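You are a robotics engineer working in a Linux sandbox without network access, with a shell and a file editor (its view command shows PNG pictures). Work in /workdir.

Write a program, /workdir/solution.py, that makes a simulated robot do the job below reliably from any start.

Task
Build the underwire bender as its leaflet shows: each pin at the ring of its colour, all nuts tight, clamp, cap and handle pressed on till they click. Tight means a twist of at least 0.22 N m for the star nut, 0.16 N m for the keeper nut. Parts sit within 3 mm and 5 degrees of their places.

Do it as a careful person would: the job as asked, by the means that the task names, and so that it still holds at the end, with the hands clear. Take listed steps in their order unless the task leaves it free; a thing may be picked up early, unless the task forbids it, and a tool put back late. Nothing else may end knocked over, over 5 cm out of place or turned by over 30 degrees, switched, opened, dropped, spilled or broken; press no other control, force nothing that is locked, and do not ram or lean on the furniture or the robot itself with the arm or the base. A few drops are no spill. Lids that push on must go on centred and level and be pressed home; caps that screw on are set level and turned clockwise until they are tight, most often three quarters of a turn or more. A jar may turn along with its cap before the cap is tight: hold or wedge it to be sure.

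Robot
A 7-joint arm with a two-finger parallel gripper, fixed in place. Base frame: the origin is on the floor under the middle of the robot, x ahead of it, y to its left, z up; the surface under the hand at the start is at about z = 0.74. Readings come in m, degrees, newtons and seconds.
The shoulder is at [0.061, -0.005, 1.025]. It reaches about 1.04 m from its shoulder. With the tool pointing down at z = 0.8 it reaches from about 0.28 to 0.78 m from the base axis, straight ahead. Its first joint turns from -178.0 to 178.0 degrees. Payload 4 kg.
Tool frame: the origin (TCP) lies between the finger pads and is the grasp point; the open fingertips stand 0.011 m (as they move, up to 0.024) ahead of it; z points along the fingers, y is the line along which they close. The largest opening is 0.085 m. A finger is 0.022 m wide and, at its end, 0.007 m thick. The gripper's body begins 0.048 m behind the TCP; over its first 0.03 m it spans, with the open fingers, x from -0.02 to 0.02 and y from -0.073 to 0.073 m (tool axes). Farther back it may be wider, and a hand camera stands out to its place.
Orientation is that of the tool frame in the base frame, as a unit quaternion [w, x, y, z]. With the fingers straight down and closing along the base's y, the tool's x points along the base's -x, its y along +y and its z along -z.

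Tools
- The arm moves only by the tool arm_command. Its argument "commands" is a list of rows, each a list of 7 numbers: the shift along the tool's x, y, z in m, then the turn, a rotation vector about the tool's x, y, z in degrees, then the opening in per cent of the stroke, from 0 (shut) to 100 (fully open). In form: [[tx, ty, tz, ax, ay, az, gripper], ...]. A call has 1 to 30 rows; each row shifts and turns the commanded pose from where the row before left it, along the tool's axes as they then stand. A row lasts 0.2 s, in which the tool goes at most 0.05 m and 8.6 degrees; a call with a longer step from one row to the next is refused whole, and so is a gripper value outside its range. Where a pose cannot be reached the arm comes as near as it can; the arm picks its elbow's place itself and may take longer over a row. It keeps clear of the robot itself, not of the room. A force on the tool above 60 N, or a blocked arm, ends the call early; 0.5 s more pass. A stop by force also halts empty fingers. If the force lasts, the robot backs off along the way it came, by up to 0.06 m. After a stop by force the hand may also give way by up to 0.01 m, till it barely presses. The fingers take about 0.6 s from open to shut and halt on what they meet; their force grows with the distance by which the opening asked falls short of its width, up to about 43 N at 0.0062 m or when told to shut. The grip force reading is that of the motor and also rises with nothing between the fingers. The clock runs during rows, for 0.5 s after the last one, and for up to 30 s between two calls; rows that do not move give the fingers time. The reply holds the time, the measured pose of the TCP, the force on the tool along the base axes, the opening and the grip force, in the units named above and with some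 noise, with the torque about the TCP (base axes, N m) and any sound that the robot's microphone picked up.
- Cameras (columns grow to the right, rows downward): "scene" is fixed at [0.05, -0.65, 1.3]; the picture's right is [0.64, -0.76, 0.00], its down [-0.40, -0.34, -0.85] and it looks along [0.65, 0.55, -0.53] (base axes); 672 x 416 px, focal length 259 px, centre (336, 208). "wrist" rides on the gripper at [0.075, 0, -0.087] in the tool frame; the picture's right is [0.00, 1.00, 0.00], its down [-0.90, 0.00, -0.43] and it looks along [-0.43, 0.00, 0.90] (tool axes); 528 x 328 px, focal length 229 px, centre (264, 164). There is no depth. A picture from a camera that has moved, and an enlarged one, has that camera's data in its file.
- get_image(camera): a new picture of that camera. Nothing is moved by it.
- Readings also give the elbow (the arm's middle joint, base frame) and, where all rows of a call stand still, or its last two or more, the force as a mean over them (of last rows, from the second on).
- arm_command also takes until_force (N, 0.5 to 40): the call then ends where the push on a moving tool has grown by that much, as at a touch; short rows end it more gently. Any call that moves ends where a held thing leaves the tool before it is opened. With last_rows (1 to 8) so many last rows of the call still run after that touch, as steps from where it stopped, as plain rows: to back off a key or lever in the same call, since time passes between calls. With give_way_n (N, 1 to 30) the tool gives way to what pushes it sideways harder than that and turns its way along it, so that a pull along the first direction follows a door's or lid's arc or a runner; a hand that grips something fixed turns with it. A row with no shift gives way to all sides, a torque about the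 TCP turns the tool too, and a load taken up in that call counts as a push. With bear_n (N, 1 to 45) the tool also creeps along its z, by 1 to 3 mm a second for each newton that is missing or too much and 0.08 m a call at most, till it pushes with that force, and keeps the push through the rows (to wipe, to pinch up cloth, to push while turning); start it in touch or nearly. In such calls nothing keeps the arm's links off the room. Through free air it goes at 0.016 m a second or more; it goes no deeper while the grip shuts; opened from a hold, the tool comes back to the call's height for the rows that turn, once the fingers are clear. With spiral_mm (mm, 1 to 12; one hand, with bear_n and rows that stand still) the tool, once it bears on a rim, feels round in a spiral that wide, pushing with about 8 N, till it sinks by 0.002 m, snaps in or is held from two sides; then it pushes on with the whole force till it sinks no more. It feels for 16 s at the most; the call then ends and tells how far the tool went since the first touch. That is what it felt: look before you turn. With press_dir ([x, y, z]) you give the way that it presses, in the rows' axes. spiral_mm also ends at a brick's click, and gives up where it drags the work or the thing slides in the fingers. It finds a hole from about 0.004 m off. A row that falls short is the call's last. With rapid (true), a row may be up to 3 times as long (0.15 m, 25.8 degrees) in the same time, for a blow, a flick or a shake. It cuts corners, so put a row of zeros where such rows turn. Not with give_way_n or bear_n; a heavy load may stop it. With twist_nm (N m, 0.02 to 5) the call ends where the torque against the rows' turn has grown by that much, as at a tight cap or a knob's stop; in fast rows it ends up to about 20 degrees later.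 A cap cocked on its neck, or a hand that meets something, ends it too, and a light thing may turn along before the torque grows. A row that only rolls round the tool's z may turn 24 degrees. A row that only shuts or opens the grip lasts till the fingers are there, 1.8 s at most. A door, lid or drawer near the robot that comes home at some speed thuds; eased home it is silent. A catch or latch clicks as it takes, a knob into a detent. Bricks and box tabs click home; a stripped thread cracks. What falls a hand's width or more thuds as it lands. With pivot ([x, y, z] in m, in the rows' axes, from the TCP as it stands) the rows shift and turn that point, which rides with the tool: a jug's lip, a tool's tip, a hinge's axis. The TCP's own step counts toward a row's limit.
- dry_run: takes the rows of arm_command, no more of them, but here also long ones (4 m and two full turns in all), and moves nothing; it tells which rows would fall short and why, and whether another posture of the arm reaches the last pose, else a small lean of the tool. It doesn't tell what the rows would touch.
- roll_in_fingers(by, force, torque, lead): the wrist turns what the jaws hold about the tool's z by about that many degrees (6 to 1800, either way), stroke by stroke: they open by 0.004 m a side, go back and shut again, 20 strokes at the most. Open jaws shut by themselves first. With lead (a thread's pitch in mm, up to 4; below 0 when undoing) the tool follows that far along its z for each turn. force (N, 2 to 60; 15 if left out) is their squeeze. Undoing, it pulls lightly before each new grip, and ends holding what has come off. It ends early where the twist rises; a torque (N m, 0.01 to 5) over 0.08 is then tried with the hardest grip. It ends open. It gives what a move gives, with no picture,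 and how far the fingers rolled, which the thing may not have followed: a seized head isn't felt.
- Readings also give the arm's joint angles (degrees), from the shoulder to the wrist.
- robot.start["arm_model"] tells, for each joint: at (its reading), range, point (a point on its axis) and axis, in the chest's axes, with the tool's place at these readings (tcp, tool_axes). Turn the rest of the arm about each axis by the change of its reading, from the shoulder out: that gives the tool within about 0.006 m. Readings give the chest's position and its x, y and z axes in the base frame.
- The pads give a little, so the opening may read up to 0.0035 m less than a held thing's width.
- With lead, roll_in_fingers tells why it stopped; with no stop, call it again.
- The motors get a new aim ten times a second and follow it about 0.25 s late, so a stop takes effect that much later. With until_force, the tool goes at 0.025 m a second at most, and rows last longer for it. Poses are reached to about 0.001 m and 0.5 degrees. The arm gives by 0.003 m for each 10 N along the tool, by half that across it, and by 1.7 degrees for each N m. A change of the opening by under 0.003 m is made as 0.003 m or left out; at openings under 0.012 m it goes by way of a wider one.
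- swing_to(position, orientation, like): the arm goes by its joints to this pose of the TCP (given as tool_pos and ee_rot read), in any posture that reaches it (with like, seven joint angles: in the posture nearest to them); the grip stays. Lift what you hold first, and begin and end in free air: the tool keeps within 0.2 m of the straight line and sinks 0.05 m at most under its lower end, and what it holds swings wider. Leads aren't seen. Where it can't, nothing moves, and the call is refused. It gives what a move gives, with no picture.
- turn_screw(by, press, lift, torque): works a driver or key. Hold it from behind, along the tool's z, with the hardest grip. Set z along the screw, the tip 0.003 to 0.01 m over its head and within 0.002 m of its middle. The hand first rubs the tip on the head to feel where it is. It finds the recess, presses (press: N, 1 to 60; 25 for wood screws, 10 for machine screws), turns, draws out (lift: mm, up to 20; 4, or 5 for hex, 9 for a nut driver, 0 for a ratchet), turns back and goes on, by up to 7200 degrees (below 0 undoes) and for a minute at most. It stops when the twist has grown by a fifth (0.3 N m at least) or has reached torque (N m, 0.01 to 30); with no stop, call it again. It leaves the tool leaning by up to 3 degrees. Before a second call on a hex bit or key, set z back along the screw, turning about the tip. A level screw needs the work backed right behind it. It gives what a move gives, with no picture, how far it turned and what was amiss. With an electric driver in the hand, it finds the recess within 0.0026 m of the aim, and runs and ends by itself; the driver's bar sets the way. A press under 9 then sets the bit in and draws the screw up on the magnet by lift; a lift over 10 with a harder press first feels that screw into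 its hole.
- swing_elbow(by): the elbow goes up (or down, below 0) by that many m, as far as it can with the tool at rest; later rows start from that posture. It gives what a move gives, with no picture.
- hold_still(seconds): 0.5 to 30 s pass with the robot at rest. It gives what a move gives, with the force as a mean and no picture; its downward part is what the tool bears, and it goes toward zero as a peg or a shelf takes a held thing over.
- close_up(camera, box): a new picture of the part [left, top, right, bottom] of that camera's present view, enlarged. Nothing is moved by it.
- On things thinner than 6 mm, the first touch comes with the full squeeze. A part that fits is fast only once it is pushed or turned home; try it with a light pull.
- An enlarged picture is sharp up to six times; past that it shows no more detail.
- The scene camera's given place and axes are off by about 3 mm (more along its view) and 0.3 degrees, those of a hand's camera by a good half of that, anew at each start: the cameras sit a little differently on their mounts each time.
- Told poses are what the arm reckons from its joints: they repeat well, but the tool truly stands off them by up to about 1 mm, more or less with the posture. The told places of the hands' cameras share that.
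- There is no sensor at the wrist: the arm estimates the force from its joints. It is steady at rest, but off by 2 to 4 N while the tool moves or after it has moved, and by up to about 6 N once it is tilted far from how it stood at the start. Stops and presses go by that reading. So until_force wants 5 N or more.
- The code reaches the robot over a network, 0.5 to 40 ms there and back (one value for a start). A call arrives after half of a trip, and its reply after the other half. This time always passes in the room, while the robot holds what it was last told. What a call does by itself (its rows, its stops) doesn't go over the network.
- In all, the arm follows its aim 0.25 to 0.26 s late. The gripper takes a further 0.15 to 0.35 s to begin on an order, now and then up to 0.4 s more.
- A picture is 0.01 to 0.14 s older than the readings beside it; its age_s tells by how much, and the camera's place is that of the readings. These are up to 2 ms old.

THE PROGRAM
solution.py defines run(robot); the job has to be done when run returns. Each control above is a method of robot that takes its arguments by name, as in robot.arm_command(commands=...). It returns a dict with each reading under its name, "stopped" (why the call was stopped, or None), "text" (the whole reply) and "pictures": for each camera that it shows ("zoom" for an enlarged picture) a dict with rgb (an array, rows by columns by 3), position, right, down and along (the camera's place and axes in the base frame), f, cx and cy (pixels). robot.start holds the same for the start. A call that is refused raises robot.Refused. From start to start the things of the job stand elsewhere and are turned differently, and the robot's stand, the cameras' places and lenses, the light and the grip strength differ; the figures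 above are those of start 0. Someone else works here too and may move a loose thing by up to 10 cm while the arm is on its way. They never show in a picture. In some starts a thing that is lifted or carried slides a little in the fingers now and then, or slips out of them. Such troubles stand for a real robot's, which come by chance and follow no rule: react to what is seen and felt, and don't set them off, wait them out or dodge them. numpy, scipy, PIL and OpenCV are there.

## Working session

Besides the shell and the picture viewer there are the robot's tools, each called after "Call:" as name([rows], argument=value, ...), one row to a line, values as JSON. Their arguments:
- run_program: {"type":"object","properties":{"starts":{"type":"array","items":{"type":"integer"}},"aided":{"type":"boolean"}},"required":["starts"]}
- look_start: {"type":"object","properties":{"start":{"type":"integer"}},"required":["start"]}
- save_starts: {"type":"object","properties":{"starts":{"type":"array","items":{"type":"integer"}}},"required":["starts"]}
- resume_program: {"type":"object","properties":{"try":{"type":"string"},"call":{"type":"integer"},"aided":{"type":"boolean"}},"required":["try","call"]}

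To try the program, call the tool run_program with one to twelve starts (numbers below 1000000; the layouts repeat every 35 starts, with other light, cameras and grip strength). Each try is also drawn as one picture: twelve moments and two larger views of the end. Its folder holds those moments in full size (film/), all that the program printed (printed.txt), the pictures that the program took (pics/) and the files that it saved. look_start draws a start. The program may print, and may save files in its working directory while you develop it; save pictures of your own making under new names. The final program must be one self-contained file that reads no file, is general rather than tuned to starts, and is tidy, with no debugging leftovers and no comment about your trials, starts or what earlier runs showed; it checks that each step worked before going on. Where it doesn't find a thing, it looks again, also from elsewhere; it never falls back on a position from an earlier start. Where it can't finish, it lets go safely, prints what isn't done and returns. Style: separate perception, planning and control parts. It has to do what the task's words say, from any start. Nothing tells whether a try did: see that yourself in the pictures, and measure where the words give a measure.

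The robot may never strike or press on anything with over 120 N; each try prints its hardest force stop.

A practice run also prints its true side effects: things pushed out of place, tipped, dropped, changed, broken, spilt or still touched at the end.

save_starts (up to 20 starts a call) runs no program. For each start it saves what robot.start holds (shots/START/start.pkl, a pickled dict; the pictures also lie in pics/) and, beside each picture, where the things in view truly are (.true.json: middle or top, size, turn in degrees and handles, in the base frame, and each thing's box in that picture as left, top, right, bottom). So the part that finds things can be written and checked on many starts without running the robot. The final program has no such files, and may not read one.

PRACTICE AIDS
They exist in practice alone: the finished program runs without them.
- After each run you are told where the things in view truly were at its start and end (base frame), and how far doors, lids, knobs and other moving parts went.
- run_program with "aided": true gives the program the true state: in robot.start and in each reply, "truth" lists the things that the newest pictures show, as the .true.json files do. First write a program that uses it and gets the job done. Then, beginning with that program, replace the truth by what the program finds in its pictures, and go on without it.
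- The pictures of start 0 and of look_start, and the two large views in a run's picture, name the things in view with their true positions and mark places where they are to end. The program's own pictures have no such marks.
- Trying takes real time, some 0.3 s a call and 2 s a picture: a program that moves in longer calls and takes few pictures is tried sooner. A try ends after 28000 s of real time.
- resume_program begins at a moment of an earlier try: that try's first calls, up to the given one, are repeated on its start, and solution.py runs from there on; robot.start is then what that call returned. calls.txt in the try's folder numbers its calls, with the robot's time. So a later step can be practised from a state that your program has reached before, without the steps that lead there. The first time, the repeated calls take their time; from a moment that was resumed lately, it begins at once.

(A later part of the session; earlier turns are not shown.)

```bash
cd /workdir && cat src/a_head.py src/b_kit.py
```

```text
"""Builds the underwire bender from its kit, in the order of its leaflet.

Sections: geometry, models of the kit, perception, planning, control, the job.
Lengths are in metres (the kit's drawings in millimetres), angles in degrees.
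"""
import contextlib
import itertools
from dataclasses import dataclass, field
from functools import cached_property, partial

import cv2
import numpy as np
from scipy import ndimage
from scipy.spatial import cKDTree
from scipy.spatial.transform import Rotation

MM = 1e-3
UP = np.array([0.0, 0.0, 1.0])


class Trouble(Exception):
    """A step did not work; it may be tried again."""


# ======================================================================== geometry

def turn(axis, degrees):
    """Rotation matrix about a unit axis, given as a vector or as 'x', 'y' or 'z'."""
    if isinstance(axis, str):
        axis = np.eye(3)["xyz".index(axis)]
    return cv2.Rodrigues(np.radians(degrees) * np.asarray(axis, float))[0]


def frame(position=(0.0, 0.0, 0.0), rotation=None):
    pose = np.eye(4)
    pose[:3, 3] = position
    if rotation is not None:
        pose[:3, :3] = rotation
    return pose


def flat(x, y, z, yaw=0.0):
    return frame((x, y, z), turn("z", yaw))


def inverse(pose):
    return frame(-pose[:3, :3].T @ pose[:3, 3], pose[:3, :3].T)


def carry(pose, points):
    return np.asarray(points) @ pose[:3, :3].T + pose[:3, 3]


def shifted(pose, shift):
    return frame(pose[:3, 3] + shift, pose[:3, :3])


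def nudged(pose, step, pivot):
    """The pose shifted by step[:3] and turned by the vector step[3:] (radians) about a point."""
    rotation = cv2.Rodrigues(np.asarray(step[3:], float))[0]
    return frame(pivot + rotation @ (pose[:3, 3] - pivot) + step[:3], rotation @ pose[:3, :3])


def yaw_of(pose):
    return np.degrees(np.arctan2(pose[1, 0], pose[0, 0]))


def lean_of(pose):
    return np.degrees(np.arccos(np.clip(pose[2, 2], -1.0, 1.0)))


def wrapped(degrees):
    return (degrees + 180.0) % 360.0 - 180.0


def heading(vector):
    return np.degrees(np.arctan2(vector[1], vector[0]))


def unit(vectors):
    return vectors / (np.linalg.norm(vectors, axis=-1, keepdims=True) + 1e-12)


def gap_between(a, b):
    """Distance and angle between two poses."""
    angle = Rotation.from_matrix(a[:3, :3].T @ b[:3, :3]).magnitude()
    return np.linalg.norm(a[:3, 3] - b[:3, 3]), np.degrees(angle)


def arc(x, y, radius, start=0.0, end=360.0, count=48):
    angles = np.radians(np.linspace(start, end, count + 1))
    return np.stack([x + radius * np.cos(angles), y + radius * np.sin(angles)], 1)


def rounded_hull(centres, radius):
    points = np.vstack([arc(x, y, radius) for x, y in centres]).astype(np.float32)
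    hull = cv2.convexHull(points)[:, 0].astype(float)
    return np.vstack([hull, hull[:1]])


def along(line, z, step):
    """Evenly spaced points and tangents on a level polyline."""
    lengths = np.linalg.norm(np.diff(line, axis=0), axis=1)
    run = np.concatenate([[0.0], np.cumsum(lengths)])
    count = max(int(run[-1] / step), 12)
    at = (np.arange(count) + 0.5) * run[-1] / count
    piece = np.searchsorted(run, at) - 1
    tangents = unit(np.diff(line, axis=0))[piece]
    points = line[piece] + tangents * (at - run[piece])[:, None]
    return np.column_stack([points, np.full(count, z)]), np.column_stack([tangents, np.zeros(count)])


class Turned:
    """A solid of revolution about an upright axis; profiles are (radius, height) in mm, bottom up."""

    def __init__(self, outer, bore=None, at=(0.0, 0.0), rims=None):
        self.outer = np.array(outer, float) * MM
        self.bore = None if bore is None else np.array(bore, float) * MM
        self.at = np.array(at, float) * MM
        self.rims = np.array(list(outer) + list(bore or []) if rims is None else rims, float) * MM
        reach = self.outer[:, 0].max()
        self.box = np.array([[*(self.at - reach), self.outer[0, 1]], [*(self.at + reach), self.outer[-1, 1]]])

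    def contains(self, points, skin):
        radius = np.hypot(points[..., 0] - self.at[0], points[..., 1] - self.at[1])
        z = points[..., 2]
        inside = (z > self.outer[0, 1] + skin) & (z < self.outer[-1, 1] - skin)
        inside &= radius < np.interp(z, self.outer[:, 1], self.outer[:, 0]) - skin
        if self.bore is not None:
            inside &= radius > np.interp(z, self.bore[:, 1], self.bore[:, 0], left=-1.0, right=-1.0) + skin
        return inside

    def edges(self, eye, step):
        found = [along(arc(*self.at, radius), z, step) for radius, z in self.rims]
        found += [self._horizon(index, eye, step) for index, corner in enumerate(self.outer)
                  if not (self.rims == corner).all(1).any()]
        toward = eye[:2] - self.at
        bearing = np.arctan2(toward[1], toward[0])
        for (r0, z0), (r1, z1) in zip(self.outer[:-1], self.outer[1:]):
            if z1 - z0 < 2.0 * MM:
                continue
            slope = (r1 - r0) / (z1 - z0)
            cosine = (r0 + slope * (eye[2] - z0)) / (np.linalg.norm(toward) + 1e-9)
            if abs(cosine) > 0.95:
                continue
            count = max(int((z1 - z0) / step), 1)
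            z = z0 + (np.arange(count) + 0.5) / count * (z1 - z0)
            for side in (-1.0, 1.0):
                angle = bearing + side * np.arccos(cosine)
                out = np.array([np.cos(angle), np.sin(angle)])
                points = np.column_stack([self.at + np.outer(r0 + slope * (z - z0), out), z])
                found.append((points, np.tile(unit(np.append(slope * out, 1.0)), (count, 1))))
        return found

    def _horizon(self, index, eye, step):
        """The stretches of a smooth corner's ring that are on the outline, between a face that shows and one that doesn't."""
        radius, z = self.outer[index]
        points, tangents = along(arc(*self.at, radius), z, step)
        sight = np.column_stack([((eye[:2] - points[:, :2]) * (points[:, :2] - self.at)).sum(1) / radius, eye[2] - points[:, 2]])
        profile = np.vstack([self.outer[0] * (0.0, 1.0), self.outer, self.outer[-1] * (0.0, 1.0)])
        below, above = (sight @ (rise, -run) > 0.0 for run, rise in np.diff(profile, axis=0)[index:index + 2])
        return points[below != above], tangents[below != above]


class Slab:
    """A flat solid: a closed outline with holes (closed lines) between two heights, in mm."""

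    def __init__(self, outline, low, high, holes=(), marks=()):
        self.lines = [np.array(line, float) * MM for line in (outline, *holes)]
        self.marks = [np.array(line, float) * MM for line in marks]
        self.low, self.high = low * MM, high * MM
        self.box = np.array([[*self.lines[0].min(0), self.low], [*self.lines[0].max(0), self.high]])
        self.grain = max(0.1 * MM, np.ptp(self.box, axis=0).max() / 1500.0)
        self.corner = self.box[0, :2] - 2 * self.grain

    @cached_property
    def depth(self):
        size = np.ceil((self.box[1, :2] - self.corner) / self.grain).astype(int) + 3
        mask = np.zeros(size[::-1], np.uint8)
        for index, line in enumerate(self.lines):
            cv2.fillPoly(mask, [np.round((line - self.corner) / self.grain).astype(np.int32)], int(index == 0))
        return (cv2.distanceTransform(mask, cv2.DIST_L2, 3) - 1.0) * self.grain

    def contains(self, points, skin):
        cell = np.round((points[..., :2] - self.corner) / self.grain).astype(int)
        depth = self.depth[np.clip(cell[..., 1], 0, self.depth.shape[0] - 1),
                           np.clip(cell[..., 0], 0, self.depth.shape[1] - 1)]
        return (depth > skin) & (points[..., 2] > self.low + skin) & (points[..., 2] < self.high - skin)

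    def edges(self, eye, step):
        found = [along(line, z, step) for line in self.lines for z in (self.low, self.high)]
        return found + [along(line, self.high, step) for line in self.marks]


class Shape:
    """A rigid thing made of solids, in its own frame (z up, origin under its axis)."""

    def __init__(self, *solids):
        self.solids = solids
        corners = np.vstack([solid.box for solid in solids])
        self.box = np.array([corners.min(0), corners.max(0)])
        self.middle = self.box.mean(0)
        self.size = self.box[1] - self.box[0]
        self.is_round = all(isinstance(solid, Turned) for solid in solids)

    @cached_property
    def surface(self):
        """Points on the surface: 2 mm apart, or more on large solids."""
        found = []
        for solid in self.solids:
            step = max(2.0 * MM, np.ptp(solid.box, axis=0).max() / 80.0)
            axes = [np.linspace(low + 0.2 * MM, high - 0.2 * MM, int((high - low) / step) + 2) for low, high in solid.box.T]
            grid = np.stack(np.meshgrid(*axes, indexing="ij"), -1)
            inside = solid.contains(grid, 0.0)
            found.append(grid[inside & ~ndimage.binary_erosion(inside)])
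        return np.vstack(found)

    @cached_property
    def spots(self):
        """A few hundred points scattered over the bulkiest solid, which bears the thing's colour."""
        bulk = max(self.solids, key=lambda solid: np.ptp(solid.box, axis=0).prod())
        return np.random.default_rng(0).permutation(self.surface[bulk.contains(self.surface, 0.0)])[:300]

    def contains(self, points, skin):
        return np.any([solid.contains(points, skin) for solid in self.solids], axis=0)

    def blocks(self, points, eye, skin=0.12 * MM):
        """Which of the points this shape hides from the eye."""
        hidden = np.zeros(len(points), bool)
        rays = eye - points
        rays = np.where(np.abs(rays) < 1e-9, 1e-9, rays)
        for solid in self.solids:
            ends = (solid.box[:, None] - points) / rays
            near, far = np.maximum(ends.min(0).max(1), 0.0), np.minimum(ends.max(0).min(1), 1.0)
            crossing = np.flatnonzero((near < far) & ~hidden)
            if len(crossing):
                share = near[crossing, None] + np.outer((far - near)[crossing], np.linspace(0.0, 1.0, 40) ** 1.5)
                probes = points[crossing, None] + share[..., None] * rays[crossing, None]
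                hidden[crossing] = solid.contains(probes, skin).any(1)
        return hidden

    def edges(self, eye, step):
        """Points and tangents of the edges and outlines that show from the eye."""
        found = [piece for solid in self.solids for piece in solid.edges(eye, step)]
        points, tangents = np.vstack([p for p, _ in found]), np.vstack([t for _, t in found])
        shown = ~self.blocks(points, eye)
        return points[shown], tangents[shown]


# ======================================================================== the kit and the hand

def closed(*pieces):
    line = np.vstack(pieces)
    return np.vstack([line, line[:1]])


def rectangle(x0, x1, y0, y1):
    return closed([(x1, y1), (x0, y1), (x0, y0), (x1, y0)])


def block(x0, x1, y0, y1, z0, z1):
    return Slab(rectangle(x0, x1, y0, y1), z0, z1)


def peg(radius, low, high, at=(0.0, 0.0)):
    return Turned([(radius, low), (radius, high - 1.5), (radius - 1.0, high)], at=at,
                  rims=[(radius, low), (radius - 1.0, high)])


# The base plate's frame: origin on its top at the centre post, x toward the lock hole, y toward the leaflet.
PLATE_THICKNESS = 16.0 * MM
STOP_HOLES = [(78.0 * np.cos(a), 78.0 * np.sin(a)) for a in np.radians([45.0, 70.0, 95.0, 120.0, 145.0])]
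LOCK_HOLE = (97.0, 0.0)
STUDS = [(-124.0, -39.0), (-74.0, -39.0), (-99.0, -65.0)]
ROLLER_PEG, HANDLE_PEG, CLAMP_PEG = (63.0, 0.0), (131.0, 0.0), (-6.0, -36.0)
RING_RADIUS = 11.0
SQUARE_HOLE = rectangle(-6.8, 6.8, -6.8, 6.8)
KEEPER_HOLES = [(25.0, 0.0), (-25.0, 0.0), (0.0, -26.0)]

PLATE = Shape(
    Slab(rounded_hull([(104, 88), (-134, 88), (-134, -76), (104, -76)], 8.0), -16.0, 0.0,
         marks=[arc(*hole, 3.9) for hole in (*STOP_HOLES, LOCK_HOLE)] + [arc(*LOCK_HOLE, RING_RADIUS)]),
    Turned([(7.7, 0.0), (7.7, 8.0)], at=(72.3, 0.0)),
    Turned([(9.7, 0.0), (9.7, 18.0)]), block(-6.5, 6.5, -6.5, 6.5, 18.0, 36.6), peg(5.0, 36.6, 50.0),
    *[Turned([(8.0, 0.0), (8.0, 17.0)], at=stud) for stud in STUDS],
    *[peg(4.0, 17.0, top, stud) for stud, top in zip(STUDS, (47.0, 47.0, 41.0))])

ROLLER = Shape(Turned([(11.4, 0.0), (12.0, 0.6), (12.0, 13.4), (11.4, 14.0)], [(5.1, 0.0), (4.3, 0.8), (4.3, 13.2), (5.1, 14.0)],
                      rims=[(11.4, 0.0), (12.0, 7.0), (11.4, 14.0), (5.1, 0.0), (4.3, 0.8), (4.3, 13.2), (5.1, 14.0)]))
STOP_PIN = Shape(Turned([(3.5, 0.0), (3.5, 11.0)]), Turned([(8.0, 11.0), (8.0, 33.8), (6.8, 35.0)], rims=[(8.0, 11.0), (6.8, 35.0)]))
SHAPES = {
    "base plate": PLATE,
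    "thrust washer": Shape(Turned([(18.4, 0.0), (19.0, 0.6), (19.0, 7.4), (18.4, 8.0)],
                                  [(11.1, 0.0), (10.3, 0.8), (10.3, 7.2), (11.1, 8.0)])),
    "bending arm": Shape(
        Slab(closed(arc(0.0, 0.0, 19.0, 43.2, 316.8), arc(131.5, 0.0, 13.0, -90.0, 90.0, 12)), 0.0, 9.0,
             [arc(0.0, 0.0, 10.3), arc(*LOCK_HOLE, 4.2)]),
        peg(4.0, 9.0, 33.5, ROLLER_PEG), peg(5.0, 9.0, 31.0, HANDLE_PEG)),
    "black lock pin": Shape(Turned([(2.9, 0.0), (3.9, 1.2), (3.9, 29.0)], rims=[(2.9, 0.0)]),
                            Turned([(8.0, 29.0), (8.0, 51.8), (6.8, 53.0)], rims=[(8.0, 29.0), (6.8, 53.0)])),
    "wire former": Shape(
        Slab(closed(arc(0.0, 0.0, 50.0, -122.0, 122.0, 64)), 0.0, 10.0, [SQUARE_HOLE]),
        Slab(arc(0.0, 0.0, 16.0), 10.0, 22.0, [SQUARE_HOLE]), peg(3.0, 10.0, 21.0, CLAMP_PEG)),
    "star nut": Shape(Turned([(8.4, 0.0), (9.0, 0.6), (9.0, 8.0)], [(5.3, 0.0), (5.3, 8.0)]),
                      Turned([(16.3, 8.0), (16.3, 18.0)], [(5.3, 8.0), (5.3, 18.0)])),
    "bending roller": ROLLER,
    "wire clamp": Shape(Turned([(8.8, 0.0), (9.0, 9.8), (9.0, 14.4), (7.5, 16.0)], [(3.7, 0.0), (3.0, 0.7), (3.0, 11.0)],
                               rims=[(8.8, 0.0), (9.0, 9.8), (9.0, 14.4), (7.5, 16.0), (3.7, 0.0), (3.0, 0.7)])),
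    "arm handle": Shape(Turned([(10.8, 0.0), (10.8, 21.0), (12.4, 32.0), (12.9, 48.0), (10.9, 58.0), (5.2, 62.0)],
                               rims=[(10.8, 0.0), (10.8, 21.0)])),
    "roller cap": Shape(Turned([(7.4, 0.0), (8.0, 0.6), (8.0, 11.5), (6.5, 13.0)], [(4.9, 0.0), (4.1, 0.8), (4.1, 9.0)],
                               rims=[(7.4, 0.0), (8.0, 9.0), (6.5, 13.0), (4.1, 0.8)])),
    "guide roller": ROLLER,
    "keeper plate": Shape(Slab(rounded_hull(KEEPER_HOLES, 10.0), 0.0, 8.0, [arc(*hole, 4.3) for hole in KEEPER_HOLES])),
    "keeper nut": Shape(Turned([(7.4, 0.0), (8.0, 0.6), (8.0, 8.0)], [(4.9, 0.0), (4.3, 0.6), (4.3, 8.0)],
                               rims=[(7.4, 0.0), (8.0, 8.0), (4.7, 0.0)]),
                        Turned([(11.7, 8.0), (11.7, 17.3), (11.4, 18.0)], [(4.3, 8.0), (4.3, 17.5), (4.7, 18.0)],
                               rims=[(11.7, 8.0), (11.4, 18.0), (4.7, 18.0)])),
    "red stop pin": STOP_PIN,
    "green stop pin": STOP_PIN,
    "pin rack": Shape(Slab(rectangle(-18.0, 18.0, -65.0, 65.0), 0.0, 34.0, marks=[arc(0.0, y, 3.9) for y in (-44, 0, 44)])),
    "leaflet": Shape(block(-210.0, 210.0, 0.0, 300.0, -7.0, 0.0)),
}
LEAFLET_LEAN = 30.0
RACK_HEIGHT, SHANK_LENGTH = 34.0 * MM, 11.0 * MM
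LEDGES = (8.0 * MM, PLATE_THICKNESS, 24.0 * MM, RACK_HEIGHT, 45.0 * MM, 56.0 * MM)    # where a fallen part may rest

# Colours against that of the bench: lightness, how far it may vary, redness, yellowness.
TINTS = {
    "leaflet": (1.0, 0.4, -0.017, -0.047), "pin rack": (0.76, 0.15, 0.067, 0.118),
    "bending arm": (0.82, 0.15, 0.053, 0.34), "wire former": (0.88, 0.14, -0.022, -0.057),
    "keeper plate": (0.73, 0.15, 0.124, -0.25), "star nut": (0.72, 0.14, -0.118, -0.345),
    "thrust washer": (0.72, 0.16, 0.079, 0.3), "roller cap": (0.75, 0.14, -0.265, -0.18),
    "red stop pin": (0.68, 0.14, 0.42, 0.16), "green stop pin": (0.68, 0.14, -0.235, -0.01),
    "arm handle": (0.66, 0.14, 0.112, 0.12), "wire clamp": (0.72, 0.16, 0.079, 0.3),
    "black lock pin": (0.55, 0.12, -0.008, -0.025), "bending roller": (0.61, 0.11, -0.026, -0.063),
    "guide roller": (1.1, 0.18, -0.015, -0.046), "keeper nut": (0.92, 0.25, -0.02, -0.056),
}
TAPE_TINT = (0.9, 0.15, 0.051, 0.29)
REVERSIBLE = ("thrust washer", "bending roller", "guide roller", "keeper plate")
STOP_PINS = ("red stop pin", "green stop pin")
PINS = ("black lock pin", *STOP_PINS)
LOOK_ALIKES = ("bending roller", "guide roller", "keeper nut")


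@dataclass(frozen=True)
class Pinch:
    """Two opposite faces of a part; lengths in mm."""
    point: tuple            # midway between them
    width: float
    depth: float            # how far the fingertips pass that point while the part stands upright
    across: tuple = None    # the line of closing; None on a round body
    cost: float = 0.0


PINCHES = {
    "thrust washer": [Pinch((0, 0, 4), 38.0, 2.5)],
    "bending arm": [Pinch((56, 0, 4.5), 26.0, 3.0, (0, 1, 0)), Pinch((*ROLLER_PEG, 20), 8.0, 9.5, cost=12.0)],
    "black lock pin": [Pinch((0, 0, 42), 16.0, 8.0), Pinch((0, 0, 48), 16.0, 4.0, cost=5.0)],
    "wire former": [Pinch((0, 0, 16), 32.0, 4.5)],
    "star nut": [Pinch((0, 0, 13), 33.0, 6.5)],
    "bending roller": [Pinch((0, 0, 7), 24.0, 5.0)],
    "wire clamp": [Pinch((0, 0, 8), 18.0, 4.5)],
    "arm handle": [Pinch((0, 0, 39), 25.5, 13.0)],
    "roller cap": [Pinch((0, 0, 6.5), 16.0, 3.5)],
    "guide roller": [Pinch((0, 0, 7), 24.0, 5.0)],
    "keeper plate": [Pinch((0, -13, 4), 46.0, 2.5, (0, 1, 0)),
                     *[Pinch((side * 12.0, -12.5, 4), 56.0, 2.5, (side * 0.721, 0.693, 0), cost=6.0) for side in (-1, 1)]],
    "keeper nut": [Pinch((0, 0, 13), 23.5, 7.0)],
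    **{name: [Pinch((0, 0, 25), 16.0, 9.0), Pinch((0, 0, 30), 16.0, 4.0, cost=5.0)] for name in STOP_PINS},
}


@dataclass(frozen=True)
class Step:
    """One part put in its place; lengths in mm."""
    name: str
    seat: tuple             # where the part's origin goes, in the frame of its carrier
    entry: float            # how far above the seat it first meets its peg or hole
    fit: str = "loose"      # or "press" or "screw"
    carrier: str = None     # the part that bears the seat; None for the base plate
    through: str = None     # a part whose hole it passes on its way to the seat
    twist: float = 0.0      # N m, the least that counts as tight
    lead: float = 0.0       # of the thread


STEPS = [
    Step("thrust washer", (0, 0, 0), 50),
    Step("bending arm", (0, 0, 8), 42),
    Step("black lock pin", (*LOCK_HOLE, -11.5), 29, through="bending arm"),
    Step("wire former", (0, 0, 18), 32),
    Step("star nut", (0, 0, 40), 10, "screw", twist=0.22, lead=1.5),
    Step("bending roller", (*ROLLER_PEG, 9), 24.5, carrier="bending arm"),
    Step("wire clamp", (*CLAMP_PEG, 10), 11, "press", "wire former"),
    Step("arm handle", (*HANDLE_PEG, 9), 22, "press", "bending arm"),
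    Step("roller cap", (*ROLLER_PEG, 24.5), 9, "press", "bending arm"),
    *[Step("guide roller", (*stud, 17), entry) for stud, entry in zip(STUDS, (30, 30, 24))],
    Step("keeper plate", (-99, -39, 31), 16),
    *[Step("keeper nut", (*stud, 39), 8, "screw", twist=0.16, lead=1.25) for stud in STUDS[:2]],
    *[Step(name, (0, 0, -11), 11) for name in STOP_PINS],       # measured from the ring of the pin's colour
]


@dataclass(eq=False)
class Part:
    name: str
    pose: np.ndarray = None         # None while it is held or lost
    seated: bool = False
    doubtful: bool = False          # it may have tipped over or rolled
    last_seen: np.ndarray = None    # where to begin a search for it

    @property
    def shape(self):
        return SHAPES[self.name]

    @property
    def is_round(self):
        return self.shape.is_round

    @property
    def middle(self):
        return carry(self.pose, self.shape.middle)

    @property
    def points(self):
        return carry(self.pose, self.shape.surface)


BENCH_HEIGHT = 0.74
STROKE = 0.085
PAD_HALF_WIDTH = 0.011
CAMERA_TILT = 25.48
MOUNT = frame((0.075, 0.0, -0.087), turn("z", 90.0) @ turn("x", -CAMERA_TILT))


def fingertip(opening):
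    """How far the fingertips stand ahead of the TCP; their linkage swings on an arc."""
    return np.sqrt(0.0575 ** 2 - (opening / 2.0 - 0.0057) ** 2) - 0.033


def finger_boxes(opening):
    """Pads, their carriers and their links as (x0, x1, y0, y1, z0, z1) in mm, in the tool frame."""
    half, tip = opening / 2.0 / MM, fingertip(opening) / MM
    one = [(-11.0, 11.0, half, half + 7.0, tip - 38.0, tip), (-8.0, 8.0, half + 6.0, half + 13.5, tip - 45.0, tip - 5.0),
           (-20.0, 20.0, half, half + 17.0, tip - 50.0, tip - 37.0), (-20.0, 20.0, half, half + 33.0, -48.0, tip - 43.0)]
    return one + [(x0, x1, -y1, -y0, z0, z1) for x0, x1, y0, y1, z0, z1 in one]


BODY_BOXES = [(-20.0, 20.0, -73.0, 73.0, -80.0, -48.0), (-42.0, 42.0, -42.0, 42.0, -320.0, -72.0),
              (42.0, 100.0, -26.0, 26.0, -122.0, -72.0), (42.0, 92.0, -50.0, 50.0, -168.0, -122.0),
              (-62.0, -42.0, -22.0, 22.0, -118.0, -70.0)]
```

```bash
cd /workdir && cat src/c_vision.py
```

```text
# ======================================================================== perception

class View:
    """A picture with the pose of its camera (x right, y down, z along the view)."""

    def __init__(self, picture, tool, mount, opening):
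        axes = np.column_stack([picture["right"], picture["down"], picture["along"]])
        self.tool = frame(tool[:3, 3], Rotation.from_matrix(axes).as_matrix() @ MOUNT[:3, :3].T)
        self.pose, self.opening = self.tool @ mount, opening
        self.f, self.centre = picture["f"], np.array([picture["cx"], picture["cy"]]) - 0.5
        self.rgb = np.asarray(picture["rgb"], np.float32)
        self.size = np.array(self.rgb.shape[1::-1])
        self.smooth = cv2.GaussianBlur(self.rgb, (0, 0), 0.7)
        self.screens = [(Shape(*[block(*box) for box in finger_boxes(opening) + BODY_BOXES[:1]]), self.tool)]

    @property
    def eye(self):
        return self.pose[:3, 3]

    def project(self, points, pose=None):
        local = carry(inverse(self.pose if pose is None else pose), points)
        return self.centre + self.f * local[..., :2] / np.maximum(local[..., 2:], 1e-3)

    def rays(self, pixels):
        pixels = np.asarray(pixels, float)
        local = np.concatenate([(pixels - self.centre) / self.f, np.ones_like(pixels[..., :1])], -1)
        return local @ self.pose[:3, :3].T

    def on_level(self, pixels, z):
        rays = self.rays(pixels)
        return self.eye + rays * ((z - self.eye[2]) / rays[..., 2:])

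    def pixel_size(self, point):
        return max((point - self.eye) @ self.pose[:3, 2], 0.02) / self.f

    def shows(self, points, border=3.0):
        """Which points lie in the picture and are not behind a known screen such as a finger."""
        pixels = self.project(points)
        shown = ((pixels > border) & (pixels < self.size - 1 - border)).all(-1)
        for shape, pose in self.screens:
            back = inverse(pose)
            shown[shown] = ~shape.blocks(carry(back, points[shown]), carry(back, self.eye))
        return shown

    @cached_property
    def clear(self):
        """1 where the picture shows the room, 0 where it shows the hand."""
        mask = np.ones(self.size[::-1], np.float32)
        for box in finger_boxes(self.opening) + BODY_BOXES[:1]:
            corners = np.array(list(itertools.product(box[:2], box[2:4], box[4:]))) * MM
            pixels = np.clip(self.project(carry(self.tool, corners)), -8000, 8000).astype(np.int32)
            cv2.fillConvexPoly(mask, cv2.convexHull(pixels), 0.0)
        mask[[0, -1]] = mask[:, [0, -1]] = 0.0
        return cv2.erode(mask, np.ones((7, 7), np.uint8))

    @cached_property
    def trust(self):
        """How much each pixel tells about the bench: most where it looks straight down."""
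        rows, columns = np.indices(self.clear.shape, np.float32)
        steepness = -unit(self.rays(np.dstack([columns, rows])))[..., 2]
        return (self.clear * np.clip(steepness - 0.55, 0.0, 1.0) ** 2).astype(np.float32)


def grain_of(tone):
    """Edge direction at each pixel as cosine and sine of twice its angle, scaled by its clearness."""
    gx = cv2.Sobel(tone, cv2.CV_32F, 1, 0, scale=0.125)
    gy = cv2.Sobel(tone, cv2.CV_32F, 0, 1, scale=0.125)
    total = np.ones((1, 3), np.float32)
    xx, yy, xy = (cv2.transform(product, total) for product in (gx * gx, gy * gy, gx * gy))
    return np.dstack([xx - yy, 2.0 * xy]) / (xx + yy + 0.15)[..., None]


def sample(image, pixels):
    """Interpolated values of an image at an array of pixel positions."""
    pixels = np.asarray(pixels, np.float32)
    count, width = pixels.size // 2, 1024
    grid = np.zeros(((count // width + 1) * width, 2), np.float32)
    grid[:count] = pixels.reshape(-1, 2)
    values = cv2.remap(image, grid.reshape(-1, width, 2), None, cv2.INTER_LINEAR, borderMode=cv2.BORDER_REPLICATE)
    return values.reshape(len(grid), -1)[:count].reshape(pixels.shape[:-1] + image.shape[2:])


def visible_edges(view, shape, pose, spacing=4.0):
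    """Edge points and tangents of a shape, in its own frame, that a view shows."""
    step = spacing * view.pixel_size(carry(pose, shape.middle))
    points, tangents = shape.edges(carry(inverse(pose), view.eye), step)
    shown = view.shows(carry(pose, points))
    return points[shown], tangents[shown]


def image_normals(view, points, tangents):
    pixels = view.project(points)
    ahead = unit(view.project(points + 0.1 * MM * tangents) - pixels)
    return pixels, np.stack([-ahead[..., 1], ahead[..., 0]], -1)


def edge_peaks(view, pixels, normals, reach):
    """Offsets (px) and strengths (0 to 1) of the picture's edges along each normal."""
    offsets = np.arange(-np.ceil(reach) - 2.0, np.ceil(reach) + 2.5)
    sideways = np.stack([normals[:, 1], -normals[:, 0]], 1)
    line = pixels[:, None] + offsets[None, :, None] * normals[:, None]
    colours = sum(sample(view.smooth, line + side * sideways[:, None]) for side in (-1.5, 0.0, 1.5)) / 3.0
    slope = np.linalg.norm(colours[:, 2:] - colours[:, :-2], axis=2) / 2.0
    before, here, after = slope[:, :-2], slope[:, 1:-1], slope[:, 2:]
    peak = (here >= before) & (here > after)
    fine = np.where(peak, 0.5 * (before - after) / np.minimum(before - 2.0 * here + after, -1e-6), 0.0)
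    return offsets[2:-2] + fine, peak * here ** 2 / (here ** 2 + 0.09 * (colours[:, 2:-2].mean(2) + 8.0))


def pull_of_edges(offsets, strengths, moved, width):
    """For each sample: how far the nearby edges pull it, and how much that counts."""
    apart = offsets - moved[:, None]
    weights = strengths * np.exp(-0.5 * (apart / width) ** 2)
    total = weights.sum(1)
    return (weights * apart).sum(1) / (total + 1e-9), total / (total + 0.25)


def settle(matches, spread, offset, widths):
    """Linear fit of sample motions to edges. matches: (jacobian, offsets, strengths) per view."""
    step = np.zeros(len(spread))
    for width in widths:
        system, side = np.diag(1.0 / spread ** 2), -(offset + step) / spread ** 2
        for jacobian, offsets, strengths in matches:
            pull, weight = pull_of_edges(offsets, strengths, jacobian @ step, width)
            weighted = jacobian.T * (weight / max(width, 1.0) ** 2 / 4.0)
            system, side = system + weighted @ jacobian, side + weighted @ pull
        step = step + np.linalg.solve(system, side)
    return step


def motion_jacobian(view, points, normals, pivot):
    """Motion of each point along its image normal for a shift and a turn about the pivot."""
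    local = carry(inverse(view.pose), points)
    slope = np.column_stack([normals, -(normals * local[:, :2]).sum(1) / local[:, 2]]) * (view.f / local[:, 2:])
    slope = slope @ view.pose[:3, :3].T
    return np.hstack([slope, np.cross(points - pivot, slope)])


def edge_support(views, shape, pose):
    """Share of the shape's edges that the pictures confirm."""
    support = []
    for view in views:
        points, tangents = visible_edges(view, shape, pose)
        if len(points):
            pixels, normals = image_normals(view, carry(pose, points), tangents @ pose[:3, :3].T)
            offsets, strengths = edge_peaks(view, pixels, normals, 3.0)
            support.append((strengths * np.exp(-0.5 * (offsets / 1.2) ** 2)).max(1))
    return float(sum(map(np.sum, support)) / (sum(map(len, support)) + 8.0))


def align(views, shape, pose, freedom, reach=6.0, pivot=None):
    """Moves a pose until the shape's edges lie on those of the pictures.

    freedom: rows of (shift, turn vector), each as long as that motion is uncertain.
    """
    freedom = np.asarray(freedom, float)
    moved = np.zeros(len(freedom))
    for width in (reach, max(reach / 2.5, 1.5), 1.2):
        centre = carry(pose, shape.middle) if pivot is None else pivot
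        matches = []
        for view in views:
            points, tangents = visible_edges(view, shape, pose)
            if len(points) > 5:
                points = carry(pose, points)
                pixels, normals = image_normals(view, points, tangents @ pose[:3, :3].T)
                jacobian = motion_jacobian(view, points, normals, centre) @ freedom.T
                matches.append((jacobian, *edge_peaks(view, pixels, normals, 2.5 * width + 1.0)))
        step = settle(matches, np.ones(len(freedom)), moved, np.geomspace(width, max(width / 2.0, 0.8), 8))
        pose, moved = nudged(pose, step @ freedom, centre), moved + step
    return pose


def freedoms(shifts=(), turns=()):
    """Rows for align: shift vectors in m and turn vectors in degrees."""
    return [[*s, 0.0, 0.0, 0.0] for s in shifts] + [[0.0, 0.0, 0.0, *np.radians(t)] for t in turns]


class Chart:
    """A level map of the bench: its frame lies on the bench top, columns run along x, rows along y."""

    def __init__(self, origin, low, high, cell):
        self.origin, self.low, self.cell = origin, np.array(low, float), cell
        self.size = tuple(int(count) for count in (np.array(high) - low) / cell)

    def cells(self, points):
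        return (carry(inverse(self.origin), points)[..., :2] - self.low) / self.cell

    def points(self, cells, level=0.0):
        places = self.low + np.asarray(cells) * self.cell
        return carry(self.origin, np.concatenate([places, np.full_like(places[..., :1], level)], -1))

    def around(self, mask, margin):
        """The part of the chart that holds a mask, with a margin in m."""
        corners = np.argwhere(mask)[:, ::-1] * self.cell + self.low
        return Chart(self.origin, corners.min(0) - margin, corners.max(0) + margin, self.cell)

    def fill(self, image, points, value):
        """Paints the outline of the points into an image of the chart."""
        cv2.fillConvexPoly(image, cv2.convexHull(np.round(self.cells(points)).astype(np.int32)), value)

    def lay(self, view, image, level):
        """An image of a view, drawn on the plane at that height over the bench."""
        plane = np.array([[self.cell, 0, self.low[0]], [0, self.cell, self.low[1]], [0, 0, level], [0, 0, 1]])
        lens = np.array([[view.f, 0, view.centre[0]], [0, view.f, view.centre[1]], [0, 0, 1]])
        homography = lens @ (inverse(view.pose) @ self.origin)[:3] @ plane
        return cv2.warpPerspective(image, homography, self.size, flags=cv2.INTER_LINEAR | cv2.WARP_INVERSE_MAP)

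    def merge(self, views, layers, level, doubt):
        """Mean of layers that the views gave for that height; it fades where their trust is under the doubt."""
        total, weights = 0.0, doubt
        for view, layer in zip(views, layers):
            weight = cv2.erode(self.lay(view, view.trust, level), np.ones((3, 3), np.uint8))
            weight = weight.reshape(weight.shape + (1,) * (layer.ndim - 2))
            total, weights = total + weight * layer, weights + weight
        return total / weights

    def grain(self, views, level):
        """Edge directions that the views agree on at that height."""
        layers = (grain_of(self.lay(view, np.sqrt(view.smooth + 8.0), level)) for view in views)
        return cv2.GaussianBlur(self.merge(views, layers, level, 0.004), (0, 0), 0.8)


def stencil(points, tangents, cell):
    """Edge points (about the origin) drawn as a filter that answers to matching edge directions."""
    half = int(np.abs(points[:, :2]).max() / cell) + 2
    image = np.zeros((2 * half + 1, 2 * half + 1, 2), np.float32)
    angle = 2.0 * np.arctan2(tangents[:, 1], tangents[:, 0])
    column, row = np.round(points[:, :2] / cell + half).astype(int).T
    np.add.at(image, (row, column), -np.column_stack([np.cos(angle), np.sin(angle)]) / len(points))
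    return image


def footprint(points, cell):
    """Points (about the origin) drawn as a filter: the mean over their outline less half that around it."""
    half = int(np.abs(points[:, :2]).max() / cell) + 6
    body = np.zeros((2 * half + 1, 2 * half + 1), np.uint8)
    cv2.fillConvexPoly(body, cv2.convexHull(np.round(points[:, :2] / cell + half).astype(np.int32)), 1)
    ring = cv2.dilate(body, np.ones((9, 9), np.uint8)) - cv2.dilate(body, np.ones((3, 3), np.uint8))
    return (body / body.sum() - 0.5 * ring / ring.sum()).astype(np.float32)


def answer(image, kernel):
    return cv2.transform(np.dstack([cv2.filter2D(image[..., k], -1, kernel[..., k], borderType=cv2.BORDER_CONSTANT)
                                    for k in range(2)]), np.ones((1, 2), np.float32))


def peaks(score, count, apart):
    """Cells (column, row) of the highest local maxima."""
    top = (score == cv2.dilate(score, np.ones((2 * apart + 1, 2 * apart + 1), np.uint8))) & (score > 0.0)
    rows, columns = np.nonzero(top)
    order = np.argsort(-score[rows, columns])[:count]
    return list(zip(columns[order], rows[order]))


def on_bench(spread, turn_spread=0.0, rise=0.0):
    """Freedoms of a thing that stays level."""
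    return freedoms([(spread, 0, 0), (0, spread, 0), (0, 0, rise)], [(0, 0, turn_spread)])


def find_plate(view, bench_z):
    """The base plate's pose in a wide picture of the bench, with the share of its edges that were seen."""
    middle = view.on_level(view.size * (0.5, 0.35), bench_z)
    chart = Chart(flat(*middle[:2], bench_z), (-0.55, -0.55), (0.55, 0.55), 3.0 * MM)
    grain = cv2.GaussianBlur(chart.grain([view], PLATE_THICKNESS), (0, 0), 0.8)
    points, tangents = PLATE.edges(10.0 * UP, 1.5 * MM)
    top = np.abs(points[:, 2]) < MM
    guesses = []
    for yaw in range(0, 360, 3):
        rotation = turn("z", yaw)
        score = answer(grain, stencil(points[top] @ rotation.T, tangents[top] @ rotation.T, chart.cell))
        guesses += [(score[row, column], column, row, yaw) for column, row in peaks(score, 2, 15)]
    fits = []
    for _, column, row, yaw in sorted(guesses, reverse=True)[:12]:
        pose = flat(*chart.points((column, row), PLATE_THICKNESS), yaw)
        pose = align([view], PLATE, pose, on_bench(6 * MM, 3.0, 4 * MM), 4.0)
        fits.append((edge_support([view], PLATE, pose), pose))
    return max(fits, key=lambda fit: fit[0], default=(0.0, None))


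def calibrate(views, plate):
    """Fits the plate's pose and the camera's place on the hand to pictures from many sides."""
    mount, moved = MOUNT, np.zeros(12)
    spread = np.array([3 * MM] * 3 + [1e-9, 1e-9, 0.02] + [3 * MM] * 3 + [0.004] * 3)
    for width in (5.0, 3.0, 2.0, 1.5, 1.2, 1.2):
        matches = []
        for view in views:
            view.pose = view.tool @ mount
            points, tangents = visible_edges(view, PLATE, plate, 3.0)
            if len(points) > 20:
                points, axes = carry(plate, points), view.tool[:3, :3]
                pixels, normals = image_normals(view, points, tangents @ plate[:3, :3].T)
                of_plate = motion_jacobian(view, points, normals, plate[:3, 3])
                of_camera = -motion_jacobian(view, points, normals, view.eye)
                matches.append((np.hstack([of_plate, of_camera[:, :3] @ axes, of_camera[:, 3:] @ axes]),
                                *edge_peaks(view, pixels, normals, 2.5 * width + 1.0)))
        step = settle(matches, spread, moved, np.geomspace(width, max(width / 1.5, 0.8), 6))
        plate, mount, moved = nudged(plate, step[:6], plate[:3, 3]), nudged(mount, step[6:], mount[:3, 3]), moved + step
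    for view in views:
        view.pose = view.tool @ mount
    return plate, mount
```

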